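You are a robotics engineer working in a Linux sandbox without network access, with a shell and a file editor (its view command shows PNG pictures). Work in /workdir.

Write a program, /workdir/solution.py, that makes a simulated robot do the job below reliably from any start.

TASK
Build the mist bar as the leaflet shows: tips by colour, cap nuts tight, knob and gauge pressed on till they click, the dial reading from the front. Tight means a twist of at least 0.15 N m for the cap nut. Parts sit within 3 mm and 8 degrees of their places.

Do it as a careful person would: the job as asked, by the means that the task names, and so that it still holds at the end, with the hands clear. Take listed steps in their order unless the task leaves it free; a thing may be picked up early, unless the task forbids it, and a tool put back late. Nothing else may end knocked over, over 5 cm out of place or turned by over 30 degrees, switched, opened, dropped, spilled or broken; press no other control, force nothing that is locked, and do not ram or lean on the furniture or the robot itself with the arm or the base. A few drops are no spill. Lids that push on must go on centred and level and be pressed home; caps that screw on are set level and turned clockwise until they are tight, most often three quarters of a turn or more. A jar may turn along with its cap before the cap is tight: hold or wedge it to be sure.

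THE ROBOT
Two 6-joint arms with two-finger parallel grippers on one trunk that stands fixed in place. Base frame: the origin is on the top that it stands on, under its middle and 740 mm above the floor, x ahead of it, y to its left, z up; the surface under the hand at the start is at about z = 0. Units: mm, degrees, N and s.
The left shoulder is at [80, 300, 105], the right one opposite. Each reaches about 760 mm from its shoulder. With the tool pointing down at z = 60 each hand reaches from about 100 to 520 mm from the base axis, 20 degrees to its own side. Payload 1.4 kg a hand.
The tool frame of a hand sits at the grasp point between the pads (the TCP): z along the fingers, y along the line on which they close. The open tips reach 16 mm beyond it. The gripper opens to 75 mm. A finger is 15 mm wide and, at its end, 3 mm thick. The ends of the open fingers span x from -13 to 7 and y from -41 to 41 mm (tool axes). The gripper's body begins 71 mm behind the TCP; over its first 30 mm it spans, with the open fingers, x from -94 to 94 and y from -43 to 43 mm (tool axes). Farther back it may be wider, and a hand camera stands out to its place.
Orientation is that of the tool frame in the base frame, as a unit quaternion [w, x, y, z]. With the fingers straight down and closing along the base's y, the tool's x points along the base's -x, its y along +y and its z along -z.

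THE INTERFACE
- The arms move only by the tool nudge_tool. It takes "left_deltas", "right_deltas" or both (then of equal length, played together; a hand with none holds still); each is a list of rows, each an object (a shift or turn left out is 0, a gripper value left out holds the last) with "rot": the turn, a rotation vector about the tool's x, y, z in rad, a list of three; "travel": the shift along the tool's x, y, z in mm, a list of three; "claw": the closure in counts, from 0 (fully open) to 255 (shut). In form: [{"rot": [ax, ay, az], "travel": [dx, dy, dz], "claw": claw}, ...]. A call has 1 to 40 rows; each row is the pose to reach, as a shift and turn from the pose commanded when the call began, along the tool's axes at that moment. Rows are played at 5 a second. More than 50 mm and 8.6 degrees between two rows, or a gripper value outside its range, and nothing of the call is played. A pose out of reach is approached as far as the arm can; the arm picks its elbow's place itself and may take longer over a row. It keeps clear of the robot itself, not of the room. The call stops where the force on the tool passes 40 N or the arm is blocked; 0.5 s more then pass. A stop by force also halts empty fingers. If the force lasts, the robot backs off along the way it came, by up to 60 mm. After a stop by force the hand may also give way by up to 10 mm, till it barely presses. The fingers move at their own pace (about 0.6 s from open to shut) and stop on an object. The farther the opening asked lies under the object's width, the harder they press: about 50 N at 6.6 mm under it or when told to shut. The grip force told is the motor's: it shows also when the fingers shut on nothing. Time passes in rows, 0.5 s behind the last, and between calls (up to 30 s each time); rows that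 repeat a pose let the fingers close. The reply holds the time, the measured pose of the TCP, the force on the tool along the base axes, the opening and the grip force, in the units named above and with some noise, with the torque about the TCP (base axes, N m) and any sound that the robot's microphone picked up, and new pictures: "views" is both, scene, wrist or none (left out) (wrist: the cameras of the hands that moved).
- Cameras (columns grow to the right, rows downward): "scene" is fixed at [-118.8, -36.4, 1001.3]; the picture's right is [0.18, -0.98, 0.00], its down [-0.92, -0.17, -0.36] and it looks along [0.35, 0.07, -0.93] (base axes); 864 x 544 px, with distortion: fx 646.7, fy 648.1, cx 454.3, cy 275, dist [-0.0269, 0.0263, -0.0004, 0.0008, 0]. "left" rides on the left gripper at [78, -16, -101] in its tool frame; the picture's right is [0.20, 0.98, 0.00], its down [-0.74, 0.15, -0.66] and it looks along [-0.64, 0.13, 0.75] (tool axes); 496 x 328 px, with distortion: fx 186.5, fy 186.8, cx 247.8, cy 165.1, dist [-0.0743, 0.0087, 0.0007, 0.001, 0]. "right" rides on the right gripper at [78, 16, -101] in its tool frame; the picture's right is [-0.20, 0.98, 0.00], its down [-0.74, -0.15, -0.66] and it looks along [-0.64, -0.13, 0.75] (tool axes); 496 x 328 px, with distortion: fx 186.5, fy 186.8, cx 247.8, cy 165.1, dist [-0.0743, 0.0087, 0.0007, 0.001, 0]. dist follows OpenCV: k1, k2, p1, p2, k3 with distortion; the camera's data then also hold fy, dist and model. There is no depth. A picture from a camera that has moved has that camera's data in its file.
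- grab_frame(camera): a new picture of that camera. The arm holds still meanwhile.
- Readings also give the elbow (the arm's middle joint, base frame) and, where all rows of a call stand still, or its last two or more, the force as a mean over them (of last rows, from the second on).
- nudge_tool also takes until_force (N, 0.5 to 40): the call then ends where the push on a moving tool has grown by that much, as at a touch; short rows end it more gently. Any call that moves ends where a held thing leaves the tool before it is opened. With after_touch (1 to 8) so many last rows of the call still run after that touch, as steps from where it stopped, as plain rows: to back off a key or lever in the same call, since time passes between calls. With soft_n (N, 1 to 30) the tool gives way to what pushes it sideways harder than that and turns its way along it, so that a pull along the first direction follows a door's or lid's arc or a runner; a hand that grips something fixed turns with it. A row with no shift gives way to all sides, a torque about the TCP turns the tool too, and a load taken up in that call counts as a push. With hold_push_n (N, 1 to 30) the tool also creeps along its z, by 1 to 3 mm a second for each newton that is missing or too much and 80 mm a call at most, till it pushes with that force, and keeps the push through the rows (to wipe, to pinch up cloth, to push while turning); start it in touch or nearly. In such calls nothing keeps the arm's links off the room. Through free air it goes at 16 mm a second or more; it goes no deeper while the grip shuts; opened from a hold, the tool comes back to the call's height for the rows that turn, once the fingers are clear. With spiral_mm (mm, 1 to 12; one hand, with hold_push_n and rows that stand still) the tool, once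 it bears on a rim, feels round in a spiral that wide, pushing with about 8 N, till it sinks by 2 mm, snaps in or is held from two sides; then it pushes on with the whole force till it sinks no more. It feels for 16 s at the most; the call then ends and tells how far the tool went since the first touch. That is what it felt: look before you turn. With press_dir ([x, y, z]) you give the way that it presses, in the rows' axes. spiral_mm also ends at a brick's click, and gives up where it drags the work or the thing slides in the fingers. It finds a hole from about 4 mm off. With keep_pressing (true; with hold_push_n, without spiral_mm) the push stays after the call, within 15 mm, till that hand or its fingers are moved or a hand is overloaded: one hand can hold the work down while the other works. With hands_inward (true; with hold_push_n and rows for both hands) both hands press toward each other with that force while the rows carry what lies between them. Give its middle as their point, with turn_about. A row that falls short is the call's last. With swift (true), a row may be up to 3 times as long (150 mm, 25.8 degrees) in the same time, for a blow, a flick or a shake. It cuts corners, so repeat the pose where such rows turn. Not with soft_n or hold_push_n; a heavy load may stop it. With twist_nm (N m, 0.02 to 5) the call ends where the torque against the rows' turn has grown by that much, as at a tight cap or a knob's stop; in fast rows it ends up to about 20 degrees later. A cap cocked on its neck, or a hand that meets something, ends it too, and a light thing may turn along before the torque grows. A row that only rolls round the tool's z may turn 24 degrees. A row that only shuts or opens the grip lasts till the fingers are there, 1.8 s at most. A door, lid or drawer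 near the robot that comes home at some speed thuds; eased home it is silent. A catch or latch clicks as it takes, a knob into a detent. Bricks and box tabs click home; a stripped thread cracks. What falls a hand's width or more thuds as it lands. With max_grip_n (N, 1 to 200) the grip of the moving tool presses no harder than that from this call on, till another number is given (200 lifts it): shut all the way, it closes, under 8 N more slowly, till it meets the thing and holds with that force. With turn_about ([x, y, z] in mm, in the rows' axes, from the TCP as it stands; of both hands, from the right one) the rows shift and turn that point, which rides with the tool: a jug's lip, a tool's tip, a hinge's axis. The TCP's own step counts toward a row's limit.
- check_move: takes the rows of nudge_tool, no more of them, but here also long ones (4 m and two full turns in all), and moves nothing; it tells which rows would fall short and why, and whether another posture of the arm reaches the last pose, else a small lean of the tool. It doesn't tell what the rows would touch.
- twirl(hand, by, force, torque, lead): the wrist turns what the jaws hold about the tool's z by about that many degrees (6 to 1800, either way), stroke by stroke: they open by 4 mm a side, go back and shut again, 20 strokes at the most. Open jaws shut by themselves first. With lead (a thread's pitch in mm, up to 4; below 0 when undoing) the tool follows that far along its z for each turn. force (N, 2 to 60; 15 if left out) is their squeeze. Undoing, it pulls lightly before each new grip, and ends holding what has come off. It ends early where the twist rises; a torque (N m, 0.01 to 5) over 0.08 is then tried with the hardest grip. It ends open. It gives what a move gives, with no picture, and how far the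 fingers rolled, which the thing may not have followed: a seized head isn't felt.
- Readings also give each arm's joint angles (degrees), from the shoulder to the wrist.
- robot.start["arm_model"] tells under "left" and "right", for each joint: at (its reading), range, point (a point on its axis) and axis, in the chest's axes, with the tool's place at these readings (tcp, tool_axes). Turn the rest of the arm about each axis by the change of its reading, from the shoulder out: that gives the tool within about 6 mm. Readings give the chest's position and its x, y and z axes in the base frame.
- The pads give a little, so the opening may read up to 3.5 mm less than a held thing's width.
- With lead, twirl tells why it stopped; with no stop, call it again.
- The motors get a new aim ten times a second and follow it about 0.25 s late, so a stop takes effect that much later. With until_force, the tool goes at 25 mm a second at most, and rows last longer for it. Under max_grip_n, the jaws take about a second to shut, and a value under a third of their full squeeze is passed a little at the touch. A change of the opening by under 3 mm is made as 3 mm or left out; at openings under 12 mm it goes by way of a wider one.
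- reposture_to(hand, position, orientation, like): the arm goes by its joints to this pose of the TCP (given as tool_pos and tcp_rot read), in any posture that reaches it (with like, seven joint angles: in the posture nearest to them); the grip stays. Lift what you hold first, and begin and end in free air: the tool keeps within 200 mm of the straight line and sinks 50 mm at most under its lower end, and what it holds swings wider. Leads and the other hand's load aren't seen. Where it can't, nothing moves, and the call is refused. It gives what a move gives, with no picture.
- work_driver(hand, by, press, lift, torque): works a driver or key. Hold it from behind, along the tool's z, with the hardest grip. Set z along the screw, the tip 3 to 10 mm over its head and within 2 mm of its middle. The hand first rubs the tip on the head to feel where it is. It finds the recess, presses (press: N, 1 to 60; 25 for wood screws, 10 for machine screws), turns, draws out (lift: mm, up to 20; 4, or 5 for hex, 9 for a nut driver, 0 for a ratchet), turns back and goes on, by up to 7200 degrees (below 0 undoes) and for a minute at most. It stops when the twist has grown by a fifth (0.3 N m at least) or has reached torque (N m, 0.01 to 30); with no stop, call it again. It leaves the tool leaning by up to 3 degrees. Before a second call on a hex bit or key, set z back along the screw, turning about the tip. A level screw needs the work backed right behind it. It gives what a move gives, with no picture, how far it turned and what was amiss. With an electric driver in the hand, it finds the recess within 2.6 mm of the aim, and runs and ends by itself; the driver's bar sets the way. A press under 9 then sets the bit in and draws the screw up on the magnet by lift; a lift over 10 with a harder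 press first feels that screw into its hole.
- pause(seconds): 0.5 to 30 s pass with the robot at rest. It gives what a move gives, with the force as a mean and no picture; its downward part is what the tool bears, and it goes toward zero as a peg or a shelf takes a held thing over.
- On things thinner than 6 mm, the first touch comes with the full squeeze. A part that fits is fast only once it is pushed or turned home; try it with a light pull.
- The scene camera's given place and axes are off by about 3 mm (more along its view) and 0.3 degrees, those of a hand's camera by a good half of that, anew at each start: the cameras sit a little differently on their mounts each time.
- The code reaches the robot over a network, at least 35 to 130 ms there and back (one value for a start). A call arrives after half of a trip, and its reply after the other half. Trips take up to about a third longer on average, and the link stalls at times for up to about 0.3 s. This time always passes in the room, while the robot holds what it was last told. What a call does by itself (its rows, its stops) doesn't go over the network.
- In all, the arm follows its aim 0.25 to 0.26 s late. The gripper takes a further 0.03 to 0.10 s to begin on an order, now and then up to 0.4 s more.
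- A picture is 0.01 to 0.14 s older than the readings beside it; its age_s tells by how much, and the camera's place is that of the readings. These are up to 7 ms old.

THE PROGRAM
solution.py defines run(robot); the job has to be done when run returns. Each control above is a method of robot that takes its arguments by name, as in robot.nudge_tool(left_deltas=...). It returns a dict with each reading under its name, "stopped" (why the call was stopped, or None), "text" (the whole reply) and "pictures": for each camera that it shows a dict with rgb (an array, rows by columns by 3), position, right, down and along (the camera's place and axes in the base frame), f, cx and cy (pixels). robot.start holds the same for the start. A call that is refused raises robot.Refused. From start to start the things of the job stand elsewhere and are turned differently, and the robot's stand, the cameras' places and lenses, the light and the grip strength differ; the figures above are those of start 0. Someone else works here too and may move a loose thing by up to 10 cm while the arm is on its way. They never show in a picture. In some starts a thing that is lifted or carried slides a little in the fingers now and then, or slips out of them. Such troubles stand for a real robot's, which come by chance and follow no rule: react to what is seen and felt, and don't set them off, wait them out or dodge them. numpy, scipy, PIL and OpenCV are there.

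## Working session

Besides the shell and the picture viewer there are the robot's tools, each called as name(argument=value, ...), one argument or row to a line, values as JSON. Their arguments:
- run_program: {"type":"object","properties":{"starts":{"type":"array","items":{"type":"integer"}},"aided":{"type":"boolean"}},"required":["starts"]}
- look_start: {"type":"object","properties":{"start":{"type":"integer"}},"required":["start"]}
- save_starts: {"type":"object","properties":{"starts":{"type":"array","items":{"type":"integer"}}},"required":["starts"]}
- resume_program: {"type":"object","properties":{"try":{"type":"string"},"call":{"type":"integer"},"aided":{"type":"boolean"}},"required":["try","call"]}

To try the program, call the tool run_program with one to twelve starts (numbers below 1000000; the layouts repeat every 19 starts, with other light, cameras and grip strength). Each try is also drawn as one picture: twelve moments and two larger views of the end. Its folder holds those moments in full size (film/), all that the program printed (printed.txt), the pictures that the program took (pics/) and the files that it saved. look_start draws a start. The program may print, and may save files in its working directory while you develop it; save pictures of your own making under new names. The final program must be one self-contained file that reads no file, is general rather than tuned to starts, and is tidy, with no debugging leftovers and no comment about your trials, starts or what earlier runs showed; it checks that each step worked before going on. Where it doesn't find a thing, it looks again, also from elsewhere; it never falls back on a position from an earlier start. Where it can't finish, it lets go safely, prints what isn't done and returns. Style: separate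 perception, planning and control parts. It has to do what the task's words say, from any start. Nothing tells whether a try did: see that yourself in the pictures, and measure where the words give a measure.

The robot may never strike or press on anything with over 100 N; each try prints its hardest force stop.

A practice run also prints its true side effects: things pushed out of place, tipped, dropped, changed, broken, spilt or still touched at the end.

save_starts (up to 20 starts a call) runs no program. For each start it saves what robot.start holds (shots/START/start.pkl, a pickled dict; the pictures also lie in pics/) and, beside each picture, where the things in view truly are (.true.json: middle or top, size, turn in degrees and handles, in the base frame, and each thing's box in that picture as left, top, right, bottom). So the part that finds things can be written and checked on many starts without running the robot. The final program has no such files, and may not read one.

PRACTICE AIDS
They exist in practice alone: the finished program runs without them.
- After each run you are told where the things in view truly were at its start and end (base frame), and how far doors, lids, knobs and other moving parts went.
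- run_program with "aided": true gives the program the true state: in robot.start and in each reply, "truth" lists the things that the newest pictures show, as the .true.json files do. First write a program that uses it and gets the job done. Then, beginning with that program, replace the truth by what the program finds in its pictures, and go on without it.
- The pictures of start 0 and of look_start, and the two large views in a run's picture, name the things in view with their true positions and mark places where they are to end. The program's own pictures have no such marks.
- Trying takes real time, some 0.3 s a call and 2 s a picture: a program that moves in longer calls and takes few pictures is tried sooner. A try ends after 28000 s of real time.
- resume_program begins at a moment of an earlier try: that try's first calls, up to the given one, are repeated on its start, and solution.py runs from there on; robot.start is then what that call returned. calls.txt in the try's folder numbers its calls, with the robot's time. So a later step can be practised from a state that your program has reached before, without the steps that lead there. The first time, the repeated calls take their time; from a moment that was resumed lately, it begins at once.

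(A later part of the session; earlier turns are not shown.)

```bash
cd /workdir; sed -e 's/  */ /g' runs/018_start2/log.txt
```

```text
surveyed 27 15
strainer 1 left 45/0 -30/0 call 27
 take tries 2 miss [ 0.43 -0.39 0.34]
 closed 16.1 mid [ 1.23 0.51 16.75] T(1.1 -0.7 0.6) t0 z0-36
 hover 1 (-0.2 -3.2 -2.1) lean 1 T(-0.7 0.2 2.5) t2 z51-88
 rim z 1.8 then (0.9 -2.7 0.0) T(0.2 0.7 0.6) t2 z47-84
 hover 1 (-0.0 -0.1 -2.5) lean 1 T(0.0 -0.0 1.1) t2 z50-87
 peck (0.2 -0.0 5.2) [0.5, 0.5, -0.3]
 sunk 1 (0.3 -0.0 15.1) tips 49.6 T(-0.3 0.6 1.2) t2 z32-69
 left T(0.2 -0.0 0.6) t0 z26-62
strainer 2 left 30/0 -45/0 call 47
 take tries 3 miss [-0.33 -0.31 0.44]
 closed 16.1 mid [-0.15 -0.09 16.67] T(2.5 2.2 0.6) t1 z0-36
 hover 5 (-0.4 -4.0 -2.3) lean 2 T(1.0 -0.7 -0.6) t2 z49-86
 rim z -1.0 then (-0.6 -4.1 -0.0) T(-0.1 -0.1 0.6) t2 z48-84
 hover 3 (-0.4 0.6 -2.2) lean 1 T(0.1 -0.0 0.4) t1 z50-86
 peck (-0.5 -0.4 4.1) [-3.8, 4.7, -2.0]
 sunk 1 (0.4 -0.4 15.9) tips 51.8 T(-0.0 0.1 0.7) t3 z32-69
 left T(0.1 -0.1 0.6) t0 z26-62
strainer 3 left 0/10 -45/10 call 75
 take tries 4 miss [ 0.05 -0.08 -0.23]
 closed 16.1 mid [ 0.44 -0.44 17.55] T(1.5 1.8 0.6) t4 z0-37
 hover 1 (-0.1 -2.9 -3.2) lean 1 T(0.2 -0.7 1.4) t3 z51-88
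 rim z 0.1 then (0.3 -4.2 -0.0) T(-0.1 -1.2 0.6) t3 z48-85
 hover 4 (0.4 0.2 -2.3) lean 1 T(0.1 -1.5 0.3) t4 z50-87
 peck (0.6 0.1 0.4) [-5.1, 7.1, -0.8]
 rim z 0.4 then (1.1 0.0 0.0) T(-0.0 -0.9 0.6) t4 z47-84
 hover 1 (-0.6 -0.4 -3.0) lean 0 T(0.0 -1.4 0.6) t4 z50-87
 peck (0.6 -2.0 6.9) [1.3, -1.6, 1.6]
 sunk 1 (0.4 -1.7 16.9) tips 49.0 T(0.1 -0.6 1.3) t3 z30-67
 left T(-0.1 -0.3 0.6) t0 z26-62
seal 1 left -15/0 -30/0 call 104
 floor 8.2 err 2.3 [2.3, 0.2, 7.2]
 take tries 4 miss [-0.11 -0.25 0.07]
 closed 15.4 mid [-0.54 0.02 13.43] T(2.5 1.0 -1.1) t3 z13-18
 hover 2 (-0.9 -4.0 -2.8) lean 2 T(-0.4 -0.4 0.3) t2 z65-70
 rim z 0.5 then (0.2 -4.1 0.0) T(0.5 -0.5 0.2) t2 z61-66
 hover 2 (-0.2 0.2 -2.9) lean 2 T(-0.0 0.2 0.3) t3 z64-69
 peck (1.0 -0.1 4.5) [-0.6, 1.8, -0.9]
 sunk 1 (1.1 -0.1 7.8) tips 53.4 T(0.2 0.4 0.3) t3 z54-59
 left T(0.2 -0.0 0.1) t0 z53-57
seal 2 left 15/0 -45/0 call 130
 floor 8.2 err 2.3 [-0.3, 2.8, 6.9]
 take tries 2 miss [ 0.06 -0.92 0.32]
 closed 15.9 mid [-0.99 -0.14 13.38] T(3.5 1.2 -1.2) t1 z12-17
 hover 1 (-0.1 -4.4 -1.6) lean 2 T(0.6 -1.0 -0.5) t2 z62-67
 rim z -0.6 then (0.2 -4.1 0.0) T(0.2 0.1 0.2) t2 z62-67
 hover 2 (-0.3 0.1 -3.0) lean 1 T(-0.3 -0.1 0.2) t1 z65-69
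 peck (0.6 0.0 6.1) [-2.1, 1.3, -2.8]
 sunk 1 (1.0 -0.1 8.3) tips 54.0 T(-0.3 0.4 0.8) t1 z54-58
 left T(0.1 -0.1 0.1) t0 z53-57
seal 3 left 45/-10 45/-10 call 154
 floor 8.2 err 2.8 [-1.0, 1.9, 6.9]
 take tries 1 miss [ 0.29 -0.58 -0.44]
 closed 16.1 mid [ 0.22 -0.34 15.64] T(3.4 1.9 -1.6) t4 z12-18
 hover 1 (-0.5 -4.6 -1.4) lean 2 T(-0.8 -0.2 0.7) t2 z64-68
 rim z 0.6 then (0.5 -4.2 0.1) T(0.2 0.3 0.2) t2 z62-66
 hover 5 (0.1 -0.2 -1.7) lean 1 T(-0.2 -0.1 0.4) t3 z63-69
 peck (0.2 0.1 6.1) [0.4, 1.2, -0.3]
 sunk 1 (0.7 0.2 7.5) tips 55.6 T(1.3 1.0 0.5) t5 z54-60
 left T(-0.3 0.1 0.1) t0 z53-57
red tip 1 right -60/20 60/20 call 180
 floor 7.0 err 1.4 [-2.5, -1.2, 6.1]
 take tries 1 miss [-0.72 0.83 -0.23]
 closed 9.9 mid [ 3.03 0.15 15.29] T(1.0 -2.4 -0.3) t1 z5-23
 hover 2 (-0.5 -4.3 -3.0) lean 1 T(3.7 0.4 0.1) t0 z65-83
 rim z -0.4 then (-1.0 -4.1 -0.0) T(3.1 0.5 0.1) t1 z62-80
 hover 2 (-0.5 -0.3 -2.4) lean 0 T(2.5 0.1 -0.3) t2 z64-83
 peck (-0.3 -0.4 0.1) [-0.7, -1.4, 0.5]
 rim z 0.1 then (-0.2 -0.5 -0.0) T(2.8 -0.1 0.1) t2 z62-80
 hover 2 (-0.0 -0.3 -3.1) lean 1 T(2.9 0.1 0.0) t2 z64-83
 peck (0.7 -0.2 -0.2) [-4.4, -7.1, -0.4]
 rim z -0.2 then (0.4 -0.1 -0.0) T(3.4 0.3 0.1) t2 z62-80
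 hover 1 (-0.5 -0.1 -1.7) lean 1 T(2.4 0.3 -0.6) t2 z63-82
 peck (-0.3 -0.1 -0.0) [-1.7, -2.6, 0.3]
 rim z -0.0 then (-0.3 -0.2 0.0) T(2.6 0.2 0.1) t2 z62-80
 hover 2 (-0.8 -0.2 -2.9) lean 1 T(2.2 0.2 0.2) t2 z65-83
 peck (-0.4 -0.2 0.1) [1.3, 0.9, 2.7]
 rim z 0.1 then (-0.3 -0.2 -0.0) T(2.7 0.2 0.1) t2 z61-80
 hover 6 (-0.9 -0.6 -2.7) lean 1 T(2.9 0.3 0.4) t2 z64-83
 peck (-1.8 -0.5 0.0) [5.0, 7.4, 4.6]
 rim z 0.0 then (-2.0 -0.6 -0.0) T(3.1 -0.0 0.1) t3 z61-80
 hover 7 (0.0 -0.3 -1.6) lean 1 T(2.9 0.1 -0.5) t3 z63-82
 peck (-0.1 -0.3 -0.1) [-1.5, -1.8, 1.2]
 rim z -0.1 then (-0.2 -0.2 0.0) T(3.5 0.6 0.1) t3 z61-80
 hover 3 (-0.1 -0.2 -2.4) lean 1 T(2.7 0.2 -0.3) t3 z63-83
 peck (0.1 -0.0 -0.1) [-1.0, -2.4, 1.3]
 rim z -0.1 then (0.0 0.1 0.0) T(2.9 0.4 0.1) t3 z61-80
 hover 4 (-0.5 -0.1 -2.7) lean 1 T(2.8 -0.6 0.4) t3 z64-83
 peck (-0.4 0.0 0.1) [1.2, 2.8, 3.8]
 rim z 0.1 then (-0.3 0.0 -0.0) T(3.9 0.0 0.1) t3 z61-80
 hover 4 (-0.8 -0.3 -3.5) lean 1 T(3.5 -0.3 -0.4) t3 z65-84
 peck (-0.5 -0.0 -0.1) [-1.3, -2.7, 0.5]
 rim z -0.1 then (-0.6 -0.0 -0.0) T(3.6 -0.0 0.1) t3 z61-80
 hover 0 (-0.5 -0.1 -2.3) lean 1 T(2.4 0.3 -0.2) t3 z63-82
 peck (2.0 -0.3 4.5) [-3.9, -5.7, -1.3]
 sunk 0 (2.0 -0.3 4.5) tips 65.9 T(3.5 -0.6 0.1) t4 z57-76
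 left T(-0.0 -0.2 0.1) t0 z57-75
yellow tip 2 left -120/10 -45/10 call 252
 floor 7.0 err 3.3 [-0.1, 3.8, 2.5]
 take tries 3 miss [-0.13 -0.76 -0.04]
 closed 9.9 mid [ 1.46 0.45 17.5 ] T(0.5 -0.9 -2.2) t0 z5-24
 hover 2 (-0.9 -3.7 -1.9) lean 24 T(2.8 0.5 5.0) t14 z66-89
 rim z 3.4 then (1.0 -3.9 -0.1) T(4.7 0.3 1.8) t15 z60-84
 hover 2 (0.1 -0.1 -2.7) lean 25 T(3.9 -0.3 2.2) t15 z63-86
 peck (-1.2 0.5 4.2) [-5.8, 6.6, -1.9]
 sunk 0 (-1.2 0.5 4.2) tips 68.9 T(5.0 1.3 1.9) t15 z56-80
 left T(0.1 -0.1 0.1) t0 z57-75
blue tip 3 right 105/0 -15/0 call 278
 floor 7.0 err 1.9 [-1.2, -0.8, 6.9]
 take tries 2 miss [0.55 0.1 0.52]
 closed 9.9 mid [ 0.54 -0.09 12.85] T(0.4 0.9 -0.8) t0 z5-23
 hover 1 (-0.0 -3.7 -3.5) lean 6 T(1.5 -0.6 4.7) t19 z67-92
 rim z 3.7 then (2.4 -2.8 0.1) T(2.7 -0.1 1.2) t19 z60-84
 hover 2 (0.2 0.0 -2.1) lean 5 T(1.7 -0.3 2.1) t18 z63-86
 peck (0.3 -0.4 4.1) [3.8, 1.8, 1.2]
 sunk 0 (0.3 -0.4 4.1) tips 64.1 T(4.8 -1.1 1.3) t19 z56-80
 left T(-0.2 -0.2 0.1) t0 z57-75
spool 0 left -75/0 -30/0 call 302
 take tries 5 miss [ 0.82 -1.28 0.42]
 closed 12.9 mid [ 1.29 0.22 11.53] T(2.2 0.9 -0.0) t1 z0-39
 hover 2 (-0.6 -4.9 -2.0) lean 2 T(0.5 -0.4 1.0) t2 z51-89
 rim z -1.0 then (-4.1 -5.1 0.0) T(-1.3 -1.1 0.1) t2 z48-86
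 hover 3 (0.1 0.1 -2.4) lean 7 T(-0.5 -0.9 0.7) t1 z51-90
 peck (1.0 0.3 0.2) [2.5, -2.6, 3.6]
 rim z 0.2 then (1.1 0.2 -0.0) T(-1.2 -0.4 0.1) t2 z48-86
 hover 2 (-0.3 -0.1 -1.9) lean 6 T(-1.1 -1.1 0.2) t2 z50-88
 peck (0.6 -0.1 -0.9) [-2.5, 1.1, 1.9]
 rim z -0.9 then (0.2 -0.2 0.0) T(-1.0 -1.2 0.1) t2 z48-86
 hover 1 (-0.4 -0.4 -2.7) lean 6 T(-1.8 -0.7 1.4) t2 z51-90
 peck (0.5 -0.4 0.7) [-1.8, 1.4, 2.6]
 rim z 0.7 then (0.9 -0.3 0.0) T(-0.8 -0.6 0.1) t3 z48-86
 hover 2 (-0.1 -0.3 -2.6) lean 6 T(-1.5 -0.8 0.5) t2 z51-89
 peck (0.1 -0.6 0.0) [-0.7, 1.0, 3.1]
 rim z 0.0 then (0.1 -0.6 0.0) T(-0.7 -0.5 0.1) t3 z48-87
 hover 4 (0.1 -0.1 -1.8) lean 5 T(-0.7 -0.1 0.3) t3 z49-88
 peck (0.0 -0.3 -0.1) [1.6, -0.3, 4.8]
 rim z -0.1 then (-0.0 -0.3 0.0) T(-1.0 -0.3 0.1) t4 z47-87
 hover 4 (-0.6 -0.0 -2.6) lean 5 T(-0.9 -1.0 -0.5) t3 z50-89
 peck (-0.0 -0.0 0.0) [0.7, -0.1, 5.6]
 rim z 0.0 then (-0.0 0.0 0.0) T(-0.5 -0.9 0.1) t4 z47-87
 hover 1 (-0.3 0.1 -3.0) lean 5 T(-0.6 -0.9 1.1) t3 z51-90
 peck (0.4 0.1 -0.1) [-1.6, 0.3, 2.3]
 rim z -0.1 then (0.4 0.1 -0.0) T(-1.6 -0.5 0.1) t4 z47-87
 hover 1 (-0.4 -0.0 -2.6) lean 5 T(-0.9 -1.1 0.4) t4 z50-89
 peck (0.1 0.1 -0.2) [-0.9, 0.2, 4.0]
 rim z -0.2 then (0.1 -0.0 0.0) T(-0.6 -1.0 0.1) t4 z47-87
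 hover 1 (-0.2 0.3 -2.0) lean 5 T(-0.7 -0.8 0.1) t4 z50-89
 peck (0.1 -0.0 0.2) [-1.5, 0.6, 2.7]
 rim z 0.2 then (0.2 -0.1 0.0) T(-1.0 -0.3 0.1) t4 z47-87
 hover 2 (0.2 -0.1 -1.4) lean 5 T(-0.9 -0.3 0.6) t4 z49-89
 peck (-0.1 -0.3 0.1) [1.2, -0.7, 4.1]
 rim z 0.1 then (-0.0 -0.3 0.0) T(-1.3 -0.5 0.1) t5 z47-87
TROUBLE the spool does not go in
knob 0 left 15/0 -30/0 call 363
 floor 5.0 err -0.7 [-1.9, 0.7, 3.7]
 take tries 5 miss [0.25 0.12 0.2 ]
 closed 32.9 mid [-0.63 0.93 11.4 ] T(3.6 -0.5 1.0) t0 z0-19
 hover 4 (0.5 -3.4 -2.1) lean 27 T(0.7 0.2 0.2) t2 z60-80
 rim z 7.2 then (6.9 -1.6 0.4) T(6.0 1.5 -7.5) t4 z50-71
 hover 3 (0.1 -0.3 -2.4) lean 28 T(6.7 2.2 -7.2) t2 z54-73
 peck (0.8 0.9 1.9) [3.7, -2.1, 2.5]
 hover 6 (0.2 -0.3 -2.6) lean 28 T(5.9 1.7 -7.3) t1 z54-73
 peck (1.9 0.8 1.0) [-5.8, 2.2, -0.5]
 hover 6 (-0.8 0.0 -1.6) lean 27 T(6.2 1.4 -7.4) t2 z53-72
 peck (1.5 0.9 1.3) [-0.4, 0.2, 2.4]
 hover 2 (-0.6 -0.2 -2.1) lean 26 T(6.2 1.2 -8.0) t3 z52-72
 peck (1.5 0.7 0.8) [0.2, -0.6, 2.3]
 hover 1 (-0.5 0.2 -2.1) lean 25 T(6.2 1.5 -8.0) t4 z52-73
 peck (1.6 1.0 0.7) [-1.8, 0.0, 1.8]
 rim z 0.7 then (1.9 1.2 0.2) T(6.7 1.5 -8.8) t5 z49-70
 hover 4 (-1.0 -0.4 -3.3) lean 25 T(6.6 1.3 -8.2) t4 z53-74
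 peck (1.3 1.1 0.1) [0.0, -0.1, 3.3]
 rim z 0.1 then (1.3 1.1 0.2) T(6.0 1.4 -7.8) t6 z49-71
 hover 1 (-0.5 0.5 -3.0) lean 24 T(6.1 1.7 -8.0) t5 z52-74
 peck (1.4 1.2 0.2) [-1.5, 0.6, 2.0]
 rim z 0.2 then (1.5 1.2 0.2) T(6.1 1.4 -7.9) t6 z48-71
 hover 2 (-0.1 -0.1 -2.0) lean 24 T(5.5 0.7 -8.0) t5 z51-73
 peck (1.7 1.3 0.2) [-0.7, -0.5, 3.7]
 rim z 0.2 then (1.8 1.3 0.2) T(6.4 1.5 -7.9) t6 z48-71
 hover 3 (-0.9 -0.4 -1.9) lean 23 T(6.4 1.3 -8.0) t6 z51-73
 peck (-0.8 -0.7 0.2) [-2.2, 0.0, 2.1]
 rim z 0.2 then (-0.8 -0.7 0.3) T(5.9 1.8 -7.8) t7 z48-71
 hover 1 (-0.8 -0.3 -3.6) lean 23 T(5.6 0.9 -7.7) t6 z53-75
 peck (1.5 1.1 0.2) [1.0, -0.4, 4.3]
 rim z 0.2 then (1.4 1.0 0.3) T(5.9 1.2 -7.9) t8 z48-71
TROUBLE the knob does not go in
gauge 4 right 30/0 30/0 call 440
 take tries 2 miss [ 0.53 -0.1 0.39]
 closed 39.3 mid [-0.4 0.17 17.67] T(0.5 0.7 0.3) t0 z4-42
 hover 4 (0.1 -4.2 -2.0) lean 1 T(-0.7 -0.1 0.3) t1 z50-89
 rim z 0.1 then (1.1 -4.1 0.1) T(0.1 0.0 0.4) t1 z48-87
 hover 5 (0.5 -0.1 -1.4) lean 0 T(-1.4 -0.3 0.9) t0 z50-88
 peck (0.1 -0.5 5.3) [-0.7, -0.1, 0.2]
 press 3 (-0.9 -0.5 11.1) [-0.2, -0.6, -0.8] T(-0.7 -0.8 1.3) t1 z37-76 
 press 6 (-0.8 -0.2 12.8) [0.3, 0.3, 6.3] T(-1.3 -0.9 1.2) t1 z35-74 
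 press 10 (-1.1 -0.4 13.5) [0.5, 1.1, 10.0] T(-1.3 -1.0 1.8) t1 z35-74 
 press 15 (-0.8 -0.3 14.3) [0.2, -0.5, 14.5] T(-0.8 -1.1 2.4) t1 z34-73 heard: snap
 press 20 (-0.5 -0.0 13.7) [2.2, 0.4, 20.1] T(-0.9 -1.0 2.7) t1 z34-72 
 press 25 (-0.5 -0.0 13.7) [0.3, -0.4, 24.3] T(-0.9 -0.8 3.6) t0 z34-72 
 press 30 (-0.4 0.1 12.9) [-0.8, -1.0, 30.2] T(0.7 -0.4 5.4) t0 z34-72 
```

```bash
cd /workdir; ls; wc -l src/*.py; cat build.sh
```

```text
__pycache__
build.sh
cal0.py
crop.py
dev0.py
devkit.py
final.py
kin0.py
lab.py
lastpics.py
mist.py
mont.py
pics
runs
shots
solution.py
src
start0
t1.py
t10.py
t11.py
t12.py
t13.py
t14.py
t15.py
t16.py
t17.py
t18.py
t2.py
t3.py
t4.py
t5.py
t6.py
t7.py
t8.py
t9.py
tmp
u1.py
u10.py
u11.py
u2.py
u3.py
u4.py
u5.py
u6.py
u7.py
u8.py
u9.py
v1.py
v2.py
v3.py
v4.py
v5.py
vis0.py
  247 src/a_geometry.py
  219 src/b_models.py
  280 src/c_pictures.py
  152 src/d_calibration.py
  334 src/e_things.py
  174 src/f_planning.py
  150 src/g_control.py
   72 src/h_skills.py
  157 src/i_handling.py
 1785 total
#!/bin/bash
cd /workdir && cat src/[a-z]_*.py > mist.py && grep -v '#DEV' mist.py > final.py
```

```bash
cd /workdir; cat src/a_geometry.py src/b_models.py
```

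```text
"""Builds the mist bar with a two-armed robot.

The joint readings are some degrees off, so the program first calibrates both
arms against the bar and then steers each grasp and insertion by the hand cameras.

Parts of this file: geometry, models, perception, planning, control, the job.
Lengths are in mm, angles in radians, and poses are 4 x 4 matrices.
"""
import itertools
from dataclasses import dataclass, field
from functools import cached_property, lru_cache

import cv2
import numpy as np
from scipy import ndimage
from scipy.spatial import ConvexHull
from scipy.spatial.transform import Rotation

# =============================================================================
# Geometry
# =============================================================================

X_AXIS, Y_AXIS, Z_AXIS = np.eye(3)
rad, deg, norm = np.radians, np.degrees, np.linalg.norm


def unit(v):
    return v / np.maximum(norm(v, axis=-1, keepdims=True), 1e-12)


def wrap(angle):
    return (angle + np.pi) % (2 * np.pi) - np.pi


def turn(vector):
    """Rotation matrix of a rotation vector."""
    return cv2.Rodrigues(np.asarray(vector, float))[0]


def turn_vector(matrix):
    return Rotation.from_matrix(matrix).as_rotvec()


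def turn_onto(a, b):
    """The smallest rotation that takes the unit vector a to the unit vector b."""
    axis = np.cross(a, b)
    if norm(axis) < 1e-9:
        return np.eye(3) if a @ b > 0 else turn(np.pi * unit(np.cross(a, np.roll(a, 1) + 0.1)))
    return turn(unit(axis) * angle_between(a, b))


def angle_between(a, b):
    return np.arctan2(norm(np.cross(a, b)), a @ b)


def heading_of(v):
    return np.arctan2(v[..., 1], v[..., 0])


def squared_up(rows):
    """The rotation whose axes are nearest to three rounded unit vectors."""
    return Rotation.from_matrix(np.array(rows, float).T).as_matrix()


def pose(position=(0, 0, 0), rotation=None):
    result = np.eye(4)
    result[:3, 3] = position
    if rotation is not None:
        result[:3, :3] = rotation
    return result


def flat_pose(x, y, yaw, z=0.0):
    return pose((x, y, z), turn(yaw * Z_AXIS))


def inverse(frame):
    return pose(-frame[:3, 3] @ frame[:3, :3], frame[:3, :3].T)


def apply(frame, points):
    return np.asarray(points, float) @ frame[:3, :3].T + frame[:3, 3]


def shifted(frames, shift):
    result = np.array(frames)
    result[..., :3, 3] += shift
    return result


def raised(frames, height):
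    return shifted(frames, height * Z_AXIS)


def moved(frame, step):
    """The frame shifted by step[:3] and turned about its own origin by step[3:]."""
    return pose(frame[:3, 3] + step[:3], turn(step[3:]) @ frame[:3, :3])


def step_between(start, end):
    """The step for which moved(start, step) is end."""
    return np.r_[end[:3, 3] - start[:3, 3], turn_vector(end[:3, :3] @ start[:3, :3].T)]


def flat_distance(a, b):
    return norm(np.asarray(a)[..., :2] - np.asarray(b)[..., :2], axis=-1)


def points_along(start, end, gap):
    """Points about `gap` apart between two ends, and their common direction."""
    count = max(1, int(round(norm(end - start) / gap)))
    share = (np.arange(count)[:, None] + 0.5) / count
    return start + share * (end - start), np.tile(unit(end - start), (count, 1))


def jacobian(function, x, delta=1e-4):
    value = function(x)
    return value, np.stack([(function(x + e) - value) / delta for e in delta * np.eye(len(x))], -1)


class Turned:
    """A solid of revolution about z.

    Each row of the profile is a radius, a height and the material of the band
    that leads there from the row before.
    """

    def __init__(self, *rows):
        self.profile = np.array([row[:2] for row in rows], float)
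        self.materials = [row[2] for row in rows[1:]]
        self.radius = self.profile[:, 0].max()
        self.bottom, self.top = self.profile[:, 1].min(), self.profile[:, 1].max()
        self.middle = np.array([0, 0, (self.bottom + self.top) / 2])
        self.bound = np.hypot(self.radius, (self.top - self.bottom) / 2)
        (r0, z0), (r1, z1) = self.profile[:-1].T, self.profile[1:].T
        z1 = np.where(z1 == z0, z0 + 0.01, z1)  # a flat ring counts as a very flat cone
        self.slope = (r1 - r0) / (z1 - z0)
        self.start = r0, z0
        self.span = np.minimum(z0, z1), np.maximum(z0, z1)

    def cast(self, eye, rays):
        """Distance along each unit ray to the surface (inf for a miss), and the band hit."""
        level = self.start[0] + self.slope * (eye[2] - self.start[1])
        rise = self.slope * rays[:, 2:]
        a = (rays[:, :2] ** 2).sum(1, keepdims=True) - rise ** 2
        b = (rays[:, :2] @ eye[:2])[:, None] - level * rise
        with np.errstate(invalid="ignore", divide="ignore"):
            root = np.sqrt(b * b - a * (eye[:2] @ eye[:2] - level ** 2))
            distance = np.stack([-b - root, -b + root]) / a
            height = eye[2] + distance * rays[:, 2:]
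            hit = (distance > 0) & (height >= self.span[0]) & (height <= self.span[1])
        distance = np.where(hit, distance, np.inf).min(0)
        return distance.min(1), distance.argmin(1)

    def edges(self, eye, gap):
        """Points and directions along the rims, and along the silhouette as seen from `eye`."""
        pieces = []
        for r, z in np.unique(self.profile[self.profile[:, 0] > 1], axis=0):
            angle = np.linspace(0, 2 * np.pi, max(8, int(2 * np.pi * r / gap)), endpoint=False)
            ring = np.c_[np.cos(angle), np.sin(angle), 0 * angle]
            pieces.append((r * ring + z * Z_AXIS, np.cross(Z_AXIS, ring)))
        aside = max(norm(eye[:2]), 1e-6)
        for (r0, z0), (r1, z1) in zip(self.profile, self.profile[1:]):
            lean = (r0 + (r1 - r0) * (eye[2] - z0) / (z1 - z0)) / aside if z1 - z0 > 1.5 else 1
            if abs(lean) < 0.95:
                for angle in heading_of(eye) + np.arccos(lean) * np.array([-1, 1]):
                    out = np.array([np.cos(angle), np.sin(angle), 0])
                    pieces.append(points_along(r0 * out + z0 * Z_AXIS, r1 * out + z1 * Z_AXIS,
                                               gap * norm(eye) / aside))
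        return tuple(map(np.vstack, zip(*pieces)))

    def rests(self):
        """The ways in which it can rest on a level surface: its axis' lean and its middle's height."""
        section = np.vstack([self.profile, self.profile * (-1, 1)]) - (0, self.middle[2])
        hull = ConvexHull(section)
        for ends, (out, up, offset) in zip(section[hull.simplices], hull.equations):
            reach = ends @ (-up, out)
            if out > -1e-6 and min(-reach.min(), reach.max()) > 0.22 * -offset:
                yield abs(np.arctan2(out, -up)), -offset

    def distance(self, points):
        """Signed distance from the enclosing cylinder."""
        beside = norm(points[..., :2], axis=-1) - self.radius
        beyond = np.abs(points[..., 2] - self.middle[2]) - (self.top - self.bottom) / 2
        return np.maximum(beside, beyond)


class Convex:
    """The convex hull of some corners."""

    def __init__(self, corners):
        self.corners = np.array(corners, float)
        self.hull = ConvexHull(self.corners)
        self.planes = np.unique(self.hull.equations.round(6), axis=0)
        self.middle = self.corners.mean(0)
        self.bound = norm(self.corners - self.middle, axis=1).max()

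    def cast(self, eye, rays):
        slope = rays @ self.planes[:, :3].T
        with np.errstate(invalid="ignore", divide="ignore"):
            distance = -(self.planes[:, :3] @ eye + self.planes[:, 3]) / slope
        enter = np.where(slope < 0, distance, -np.inf).max(1)
        leave = np.where(slope >= 0, distance, np.inf).min(1)
        return np.where((enter < leave) & (enter > 0), enter, np.inf), np.zeros(len(rays), int)

    def edges(self, eye, gap):
        """Points and directions along the silhouette as seen from `eye`."""
        facing = self.hull.equations[:, :3] @ eye + self.hull.equations[:, 3] > 0
        faces, sides = np.nonzero(facing[:, None] & ~facing[self.hull.neighbors])
        pieces = [points_along(*self.corners[np.delete(self.hull.simplices[face], side)], gap)
                  for face, side in zip(faces, sides)]
        return tuple(map(np.vstack, zip(*pieces)))

    def distance(self, points):
        """Signed distance from the nearest face's plane."""
        return (points @ self.planes[:, :3].T + self.planes[:, 3]).max(-1)

    def surface(self, gap):
        """Points that cover the surface, at most about `gap` apart."""
        points = [self.corners[self.hull.vertices]]
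        for triangle in self.corners[self.hull.simplices]:
            count = int(np.ceil(norm(triangle - np.roll(triangle, 1, 0), axis=1).max() / gap))
            weights = [(i, j, count - i - j) for i in range(count + 1) for j in range(count + 1 - i)]
            points.append(np.array(weights) @ triangle / count)
        points = np.vstack(points)
        _, kept = np.unique((points / gap).round(), axis=0, return_index=True)
        return np.vstack([self.corners[self.hull.vertices], points[kept]])


def box(xs, ys, zs):
    return Convex(list(itertools.product(xs, ys, zs)))


def cylinder(radius, height):
    return Turned((0, 0), (radius, 0, None), (radius, height, None), (0, height, None))


def clearances(points, solids, most=30.0):
    """The distance of each point from some solids, each given with its pose; `most` if it is farther."""
    flat = points.reshape(-1, 3)
    least, low, high = np.full(len(flat), most), flat.min(0), flat.max(0)
    for solid, frame in solids:
        middle, reach = apply(frame, solid.middle), solid.bound + most
        if norm(middle - middle.clip(low, high)) < reach:
            near = np.flatnonzero(((flat - middle) ** 2).sum(1) < reach ** 2)
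            least[near] = np.minimum(least[near], solid.distance(apply(inverse(frame), flat[near])))
    return least.reshape(points.shape[:-1])


# =============================================================================
# Models of the parts, the fixtures and the robot
# =============================================================================

@dataclass(frozen=True)
class Grip:
    """How the fingers take a part."""
    height: float   # of the place where the pads take it, from its foot
    depth: float    # how far the fingertips reach beyond that place
    width: float
    force: float


@dataclass(frozen=True)
class Fit:
    """The heights of a part's foot on its way onto the bar."""
    entry: float    # where it stands on a rim if it is off centre
    release: float  # where the hand lets go
    seat: float


@dataclass(frozen=True, eq=False)
class Kind:
    """A kind of part. Its frame has z along its axis, from its foot up."""
    name: str
    count: int
    colour: str     # the material by which it is found
    grip: Grip
    fit: Fit
    shape: Turned


TIP_COLOURS = ("red", "yellow", "blue")
TIPS = {colour: Kind(colour + " tip", 1, colour, Grip(10, 3, 11.5, 25), Fit(62, 57, 57), Turned(
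    (0, 12), (3.6, 12, colour), (3.6, 0, colour), (8.4, 0, colour), (8.4, 2.5, colour), (5.6, 2.5, colour),
    (5.6, 14, colour), (3.7, 17.8, colour), (0, 17.8, colour))) for colour in TIP_COLOURS}
STRAINER = Kind("strainer", 3, "green", Grip(24.5, 5, 17, 25), Fit(48, 33, 26), Turned(
    (0, 0), (4.3, 0, "steel"), (5.8, 1.6, "steel"), (5.8, 21.2, "steel"), (8.3, 21.2, "green"), (8.3, 26.6, "green"),
    (3.4, 26.6, "green"), (3.3, 34.8, "green"), (0, 34.8, "green")))
SEAL = Kind("seal", 3, "black", Grip(2, 1.8, 17, 14), Fit(62, 54, 53), Turned(
    (3.7, 0), (8.5, 0, "black"), (8.5, 3.7, "black"), (3.7, 3.7, "black"), (3.7, 0, "black")))
NUT = Kind("cap nut", 3, "black", Grip(17, 7, 32, 30), Fit(48, 40, 37.5), Turned(
    (11.5, 0), (15.7, 0, "black"), (15.7, 24.7, "black"), (6, 24.7, "black"), (6, 22, "black"), (11.5, 22, "black"),
    (11.5, 0, "black")))
SPOOL = Kind("spool", 1, "brass", Grip(21, 5, 14, 30), Fit(48, 35, 22), Turned(
    (0, 0), (5.5, 0, "brass"), (6.9, 3, "brass"), (6.9, 25.7, "brass"), (3, 25.7, "brass"), (3, 38, "brass"),
    (0, 38, "brass")))
KNOB = Kind("knob", 1, "orange", Grip(11, 6, 34, 45), Fit(60, 51, 51), Turned(
    (0, 0), (17, 0, "orange"), (17, 15, "orange"), (16, 17.5, "orange"), (0, 17.5, "orange")))
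GAUGE = Kind("gauge", 1, "white", Grip(30, 8, 40, 45), Fit(48, 34, 34), Turned(
    (0, 0), (5, 0, "brass"), (5, 14, "brass"), (8, 14, "brass"), (8, 22, "brass"), (19.8, 22, "steel"),
    (19.8, 37.5, "steel"), (0, 37.5, "white")))
KINDS = (GAUGE, KNOB, NUT, STRAINER, *TIPS.values(), SPOOL, SEAL)

# The bar's frame lies on the table under its middle, with x away from the robot.
BAR_TOP, PORT_TOP = 33.0, 47.0
VALVE_PORT, NOZZLE_PORTS, GAUGE_PORT = 0, (1, 2, 3), 4
PORT_PLACES = np.array([(7, y, PORT_TOP) for y in (125, 60, 0, -60, -125)])
PORT_SHAPES = [Turned(foot, (*shoulder, "brass"), (bore, 0, "brass"), (bore, -30, "brass")) for foot, shoulder, bore in (
    ((12.3, -14), (12.3, -0.2), 7.7), *[((11, -12.3), (10.2, 1.5), 6.5)] * 3, ((12.3, -14), (12.3, 0), 5.8))]
PATCH_PLACES = np.array([(-18.5, y, BAR_TOP) for y in (60, 0, -60)])
BAR_BLOCKS = [box((-25, 25), (-160, 160), (0, BAR_TOP)), box((16, 62), (82, 102), (0, 46)),
              box((16, 62), (-102, -82), (0, 46)), box((-9, 9), (160, 195), (0, 25))]


@dataclass(frozen=True)
class BoardLayout:
    """What a board carries. Its x runs along its length, and its raised strip lies at positive y."""
    holes: list   # the open ones in the strip
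    pegs: list    # each a solid with its pose
    seats: list   # each a kind and where its foot is when the board holds it


BOARD_SIZE, STRIP_TOP = (170, 100), 14
BOARD_BLOCKS = [(box((-85, 85), (-50, 50), (0, 4)), pose()), (box((-85, 85), (6, 50), (0, STRIP_TOP)), pose())]
BOARD_LAYOUTS = [
    BoardLayout([(x, 28, STRIP_TOP) for x in (-55, 0, 55)], [(cylinder(3, 17), pose((x, -26, 0))) for x in (-55, 0, 55)],
                [(SEAL, (x, -26, 12)) for x in (-55, 0, 55)]),
    BoardLayout([(-45, 28, STRIP_TOP)], [(cylinder(3, 12), pose((x, -32, 0))) for x in (-55, 0, 55)],
                [(GAUGE, (40, 28, 4))])]

# The leaflet leans back from its lower edge, which runs along its frame's y.
LEAFLET_WIDTH = 420
LEAFLET_BLOCK = Convex([(x, y, z) for y in (-LEAFLET_WIDTH / 2, LEAFLET_WIDTH / 2)
                        for x, z in ((0, 0), (195, 0), (130, 265), (195, 265))])

TABLE_HALF_WIDTH = 600  # the bar is in the table's middle
MAST, ARM_FOOT = cylinder(55, 1000), cylinder(62, 175)

# The gripper, in the tool's frame. A finger's pad lies in the plane y = 0.
FINGER_REACH = 15.5
FINGERTIP = [(6.6, 0, 14.8), (-4.8, 0, 15), (6.6, 2.7, 14.8), (-4.8, 2.7, 15),
             (6.6, 0, -12), (-27, 0, -12), (6.8, 7.3, -12), (-12, 7.3, -12)]
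FINGER_SHANK = FINGERTIP[4:] + [(7, 0, -62), (-88, 0, -62), (7, 28, -62), (-88, 14, -62)]
FINGERS = {side: [Convex(np.array(corners) * (1, side, 1)) for corners in (FINGERTIP, FINGER_SHANK)]
           for side in (-1, 1)}
GRIPPER_BLOCKS = [box((-94, 12), (-60, 60), (-145, -62)), box((-150, 12), (-45, 45), (-260, -145))]
CAMERA_BLOCK = box((-23, 23), (-23, 23), (-25, 0))  # in the camera's frame


def gripper_solids(opening):
    """The gripper's solids, each with its pose in the tool's frame."""
    fingers = [(piece, pose(side * opening / 2 * Y_AXIS)) for side in FINGERS for piece in FINGERS[side]]
    return fingers + [(block, pose()) for block in GRIPPER_BLOCKS]


class Arm:
    """The joints of one arm, and how its true pose differs from what its motors read.

    `errors` holds the offset of each joint, the TCP's remaining shift in the
    start posture, the shift and turn of the camera on its mount, and how much
    more than usual the big joints and the wrist sag under the arm's weight.
    """

    OFFSETS, SHIFT, MOUNT, SOFTNESS = slice(0, 6), slice(6, 9), slice(9, 15), slice(15, 17)
    ERROR_SPREAD = np.r_[rad([0.5, 0.4, 0.4, 3.5, 2.5, 2.0]), [2.5] * 3, [1.7] * 3, [rad(0.17)] * 3, 0.3, 0.3]
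    PLAY = rad([0.09, 0.04, 0.04, 0.1, 0.1, 0.07])      # what no calibration takes out
    LINK_MASSES = np.array([0, 1.5, 1.0, 0.5, 0.4, 0.9])  # kg
    GIVE = rad([0, 0.05, 0.06, 0.47, 0.75, 0])           # per N m, unseen by the motors
    STIFFNESS = np.array([80, 80, 80, 10, 10, 10])       # N m per radian between a motor and its aim

    def __init__(self, model, chest, mount):
        real = [i for i, axis in enumerate(model["axis"]) if norm(axis) > 0.5]
        self.real = real
        self.home = rad(model["at"])[real]
        self.limits = rad(model["range"])[real].T
        self.points = apply(chest, model["point"])[real]
        self.axes = unit(np.array(model["axis"])[real] @ chest[:3, :3].T)
        self.home_tool = chest @ pose(model["tcp"], squared_up(model["tool_axes"]))
        self.twists = np.zeros((6, 4, 4))
        self.twists[:, :3, :3] = np.cross(np.eye(3), self.axes[:, None])
        self.twists[:, :3, 3] = np.cross(self.points, self.axes)
        self.base = self.points[0] * (1, 1, 0)
        self.nominal_mount = mount
        self.errors = np.zeros(len(self.ERROR_SPREAD))

    def chain(self, joints):
        """The tool's pose as read, and a point and the direction of each joint's axis."""
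        angle = (joints - self.home)[..., None, None]
        steps = np.eye(4) + np.sin(angle) * self.twists + (1 - np.cos(angle)) * (self.twists @ self.twists)
        frames = np.stack(list(itertools.accumulate(np.moveaxis(steps, -3, 0), np.matmul)), -3)
        points = (frames[..., :3, :3] @ self.points[..., None])[..., 0] + frames[..., :3, 3]
        return frames[..., -1, :, :] @ self.home_tool, points, (frames[..., :3, :3] @ self.axes[..., None])[..., 0]

    def read_tool(self, joints):
        return self.chain(joints)[0]

    def true_joints(self, joints, errors):
        tool, points, axes = self.chain(joints)
        hand = points[..., 5:, :] + 40 * tool[..., None, :3, 2]
        centres = np.concatenate([(points[..., :-1, :] + points[..., 1:, :]) / 2, hand], -2)
        moments = np.cumsum((self.LINK_MASSES[:, None] * centres)[..., ::-1, :], -2)[..., ::-1, :]
        levers = moments - np.cumsum(self.LINK_MASSES[::-1])[::-1, None] * points
        torques = (np.cross(levers, -9.81e-3 * Z_AXIS) * axes).sum(-1)
        return joints + errors[self.OFFSETS] + torques * self.GIVE * (1 + np.repeat(errors[self.SOFTNESS], 3))

    def drift(self, errors):
        """The shift that leaves the TCP's reading about right in the start posture."""
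        return errors[self.SHIFT] + (self.home_tool - self.read_tool(self.true_joints(self.home, errors)))[:3, 3]

    def tool(self, joints, errors=None):
        """The tool's true pose at these joint readings."""
        errors = self.errors if errors is None else errors
        return shifted(self.read_tool(self.true_joints(joints, errors)), self.drift(errors))

    def mount(self, errors=None):
        """The camera's true pose in the tool's frame."""
        return moved(self.nominal_mount, (self.errors if errors is None else errors)[self.MOUNT])

    def lead_for(self, joints, force, twist=0.0):
        """How far the joints' aim must lead them for the TCP to exert a force (N) and an upward twist (N m)."""
        tool, points, axes = self.chain(self.true_joints(joints, self.errors))
        return (np.cross(axes, tool[:3, 3] - points) @ force / 1000 + twist * axes[:, 2]) / self.STIFFNESS

    def usable_limits(self):
        """Readings between which both the controller and the true joints allow a joint to go."""
        offsets = self.errors[self.OFFSETS]
        return self.limits[0] - np.minimum(offsets, 0), self.limits[1] - np.maximum(offsets, 0)

    def posture_for(self, targets):
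        """Rough joints for tool poses that point more or less down."""
        azimuth = heading_of(targets[..., :3, 3] - self.base)
        joints = np.broadcast_to(self.home, azimuth.shape + (6,)).copy()
        joints[..., 0] += self.axes[0, 2] * wrap(azimuth - heading_of(self.points[3] - self.base))
        facing = heading_of(np.cross(targets[..., :3, 1], Z_AXIS))
        joints[..., 5] = wrap(facing - azimuth).clip(*self.limits[:, 5])
        return joints

    def solve_read(self, targets, joints, limits, rounds=14):
        """Joints within the limits whose readings come nearest to the targets; position counts most."""
        joints = np.array(joints)
        for _ in range(rounds):
            tool, points, axes = self.chain(joints)
            miss = np.concatenate([(targets - tool)[..., :3, 3], 15 * np.cross(
                tool[..., :3, :3], targets[..., :3, :3], axis=-2).sum(-1)], -1)
            if np.abs(miss).max() < 1e-3:
                break
            moves = np.concatenate([np.cross(axes, tool[..., None, :3, 3] - points), 30 * axes], -1)
            for _ in range(2):
                normal = moves @ np.swapaxes(moves, -1, -2) + np.eye(6)
                step = np.linalg.solve(normal, moves @ miss[..., None])[..., 0]
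                pinned = ((joints <= limits[0]) & (step < 0)) | ((joints >= limits[1]) & (step > 0))
                if not pinned.any():
                    break
                moves = moves * ~pinned[..., None]
            step /= np.maximum(1, np.abs(step).max(-1, keepdims=True) / 0.4)
            joints = (joints + step).clip(*limits)
        return joints

    def solve(self, targets, joints=None):
        """Joint readings at which the tool truly comes nearest to the targets."""
        joints = self.posture_for(targets) if joints is None else joints
        targets, (low, high) = shifted(targets, -self.drift(self.errors)), self.usable_limits()
        for rounds in (14, 3):
            error = self.true_joints(joints, self.errors) - joints
            joints = self.solve_read(targets, joints + error, (low + error, high + error), rounds) - error
        return joints
```

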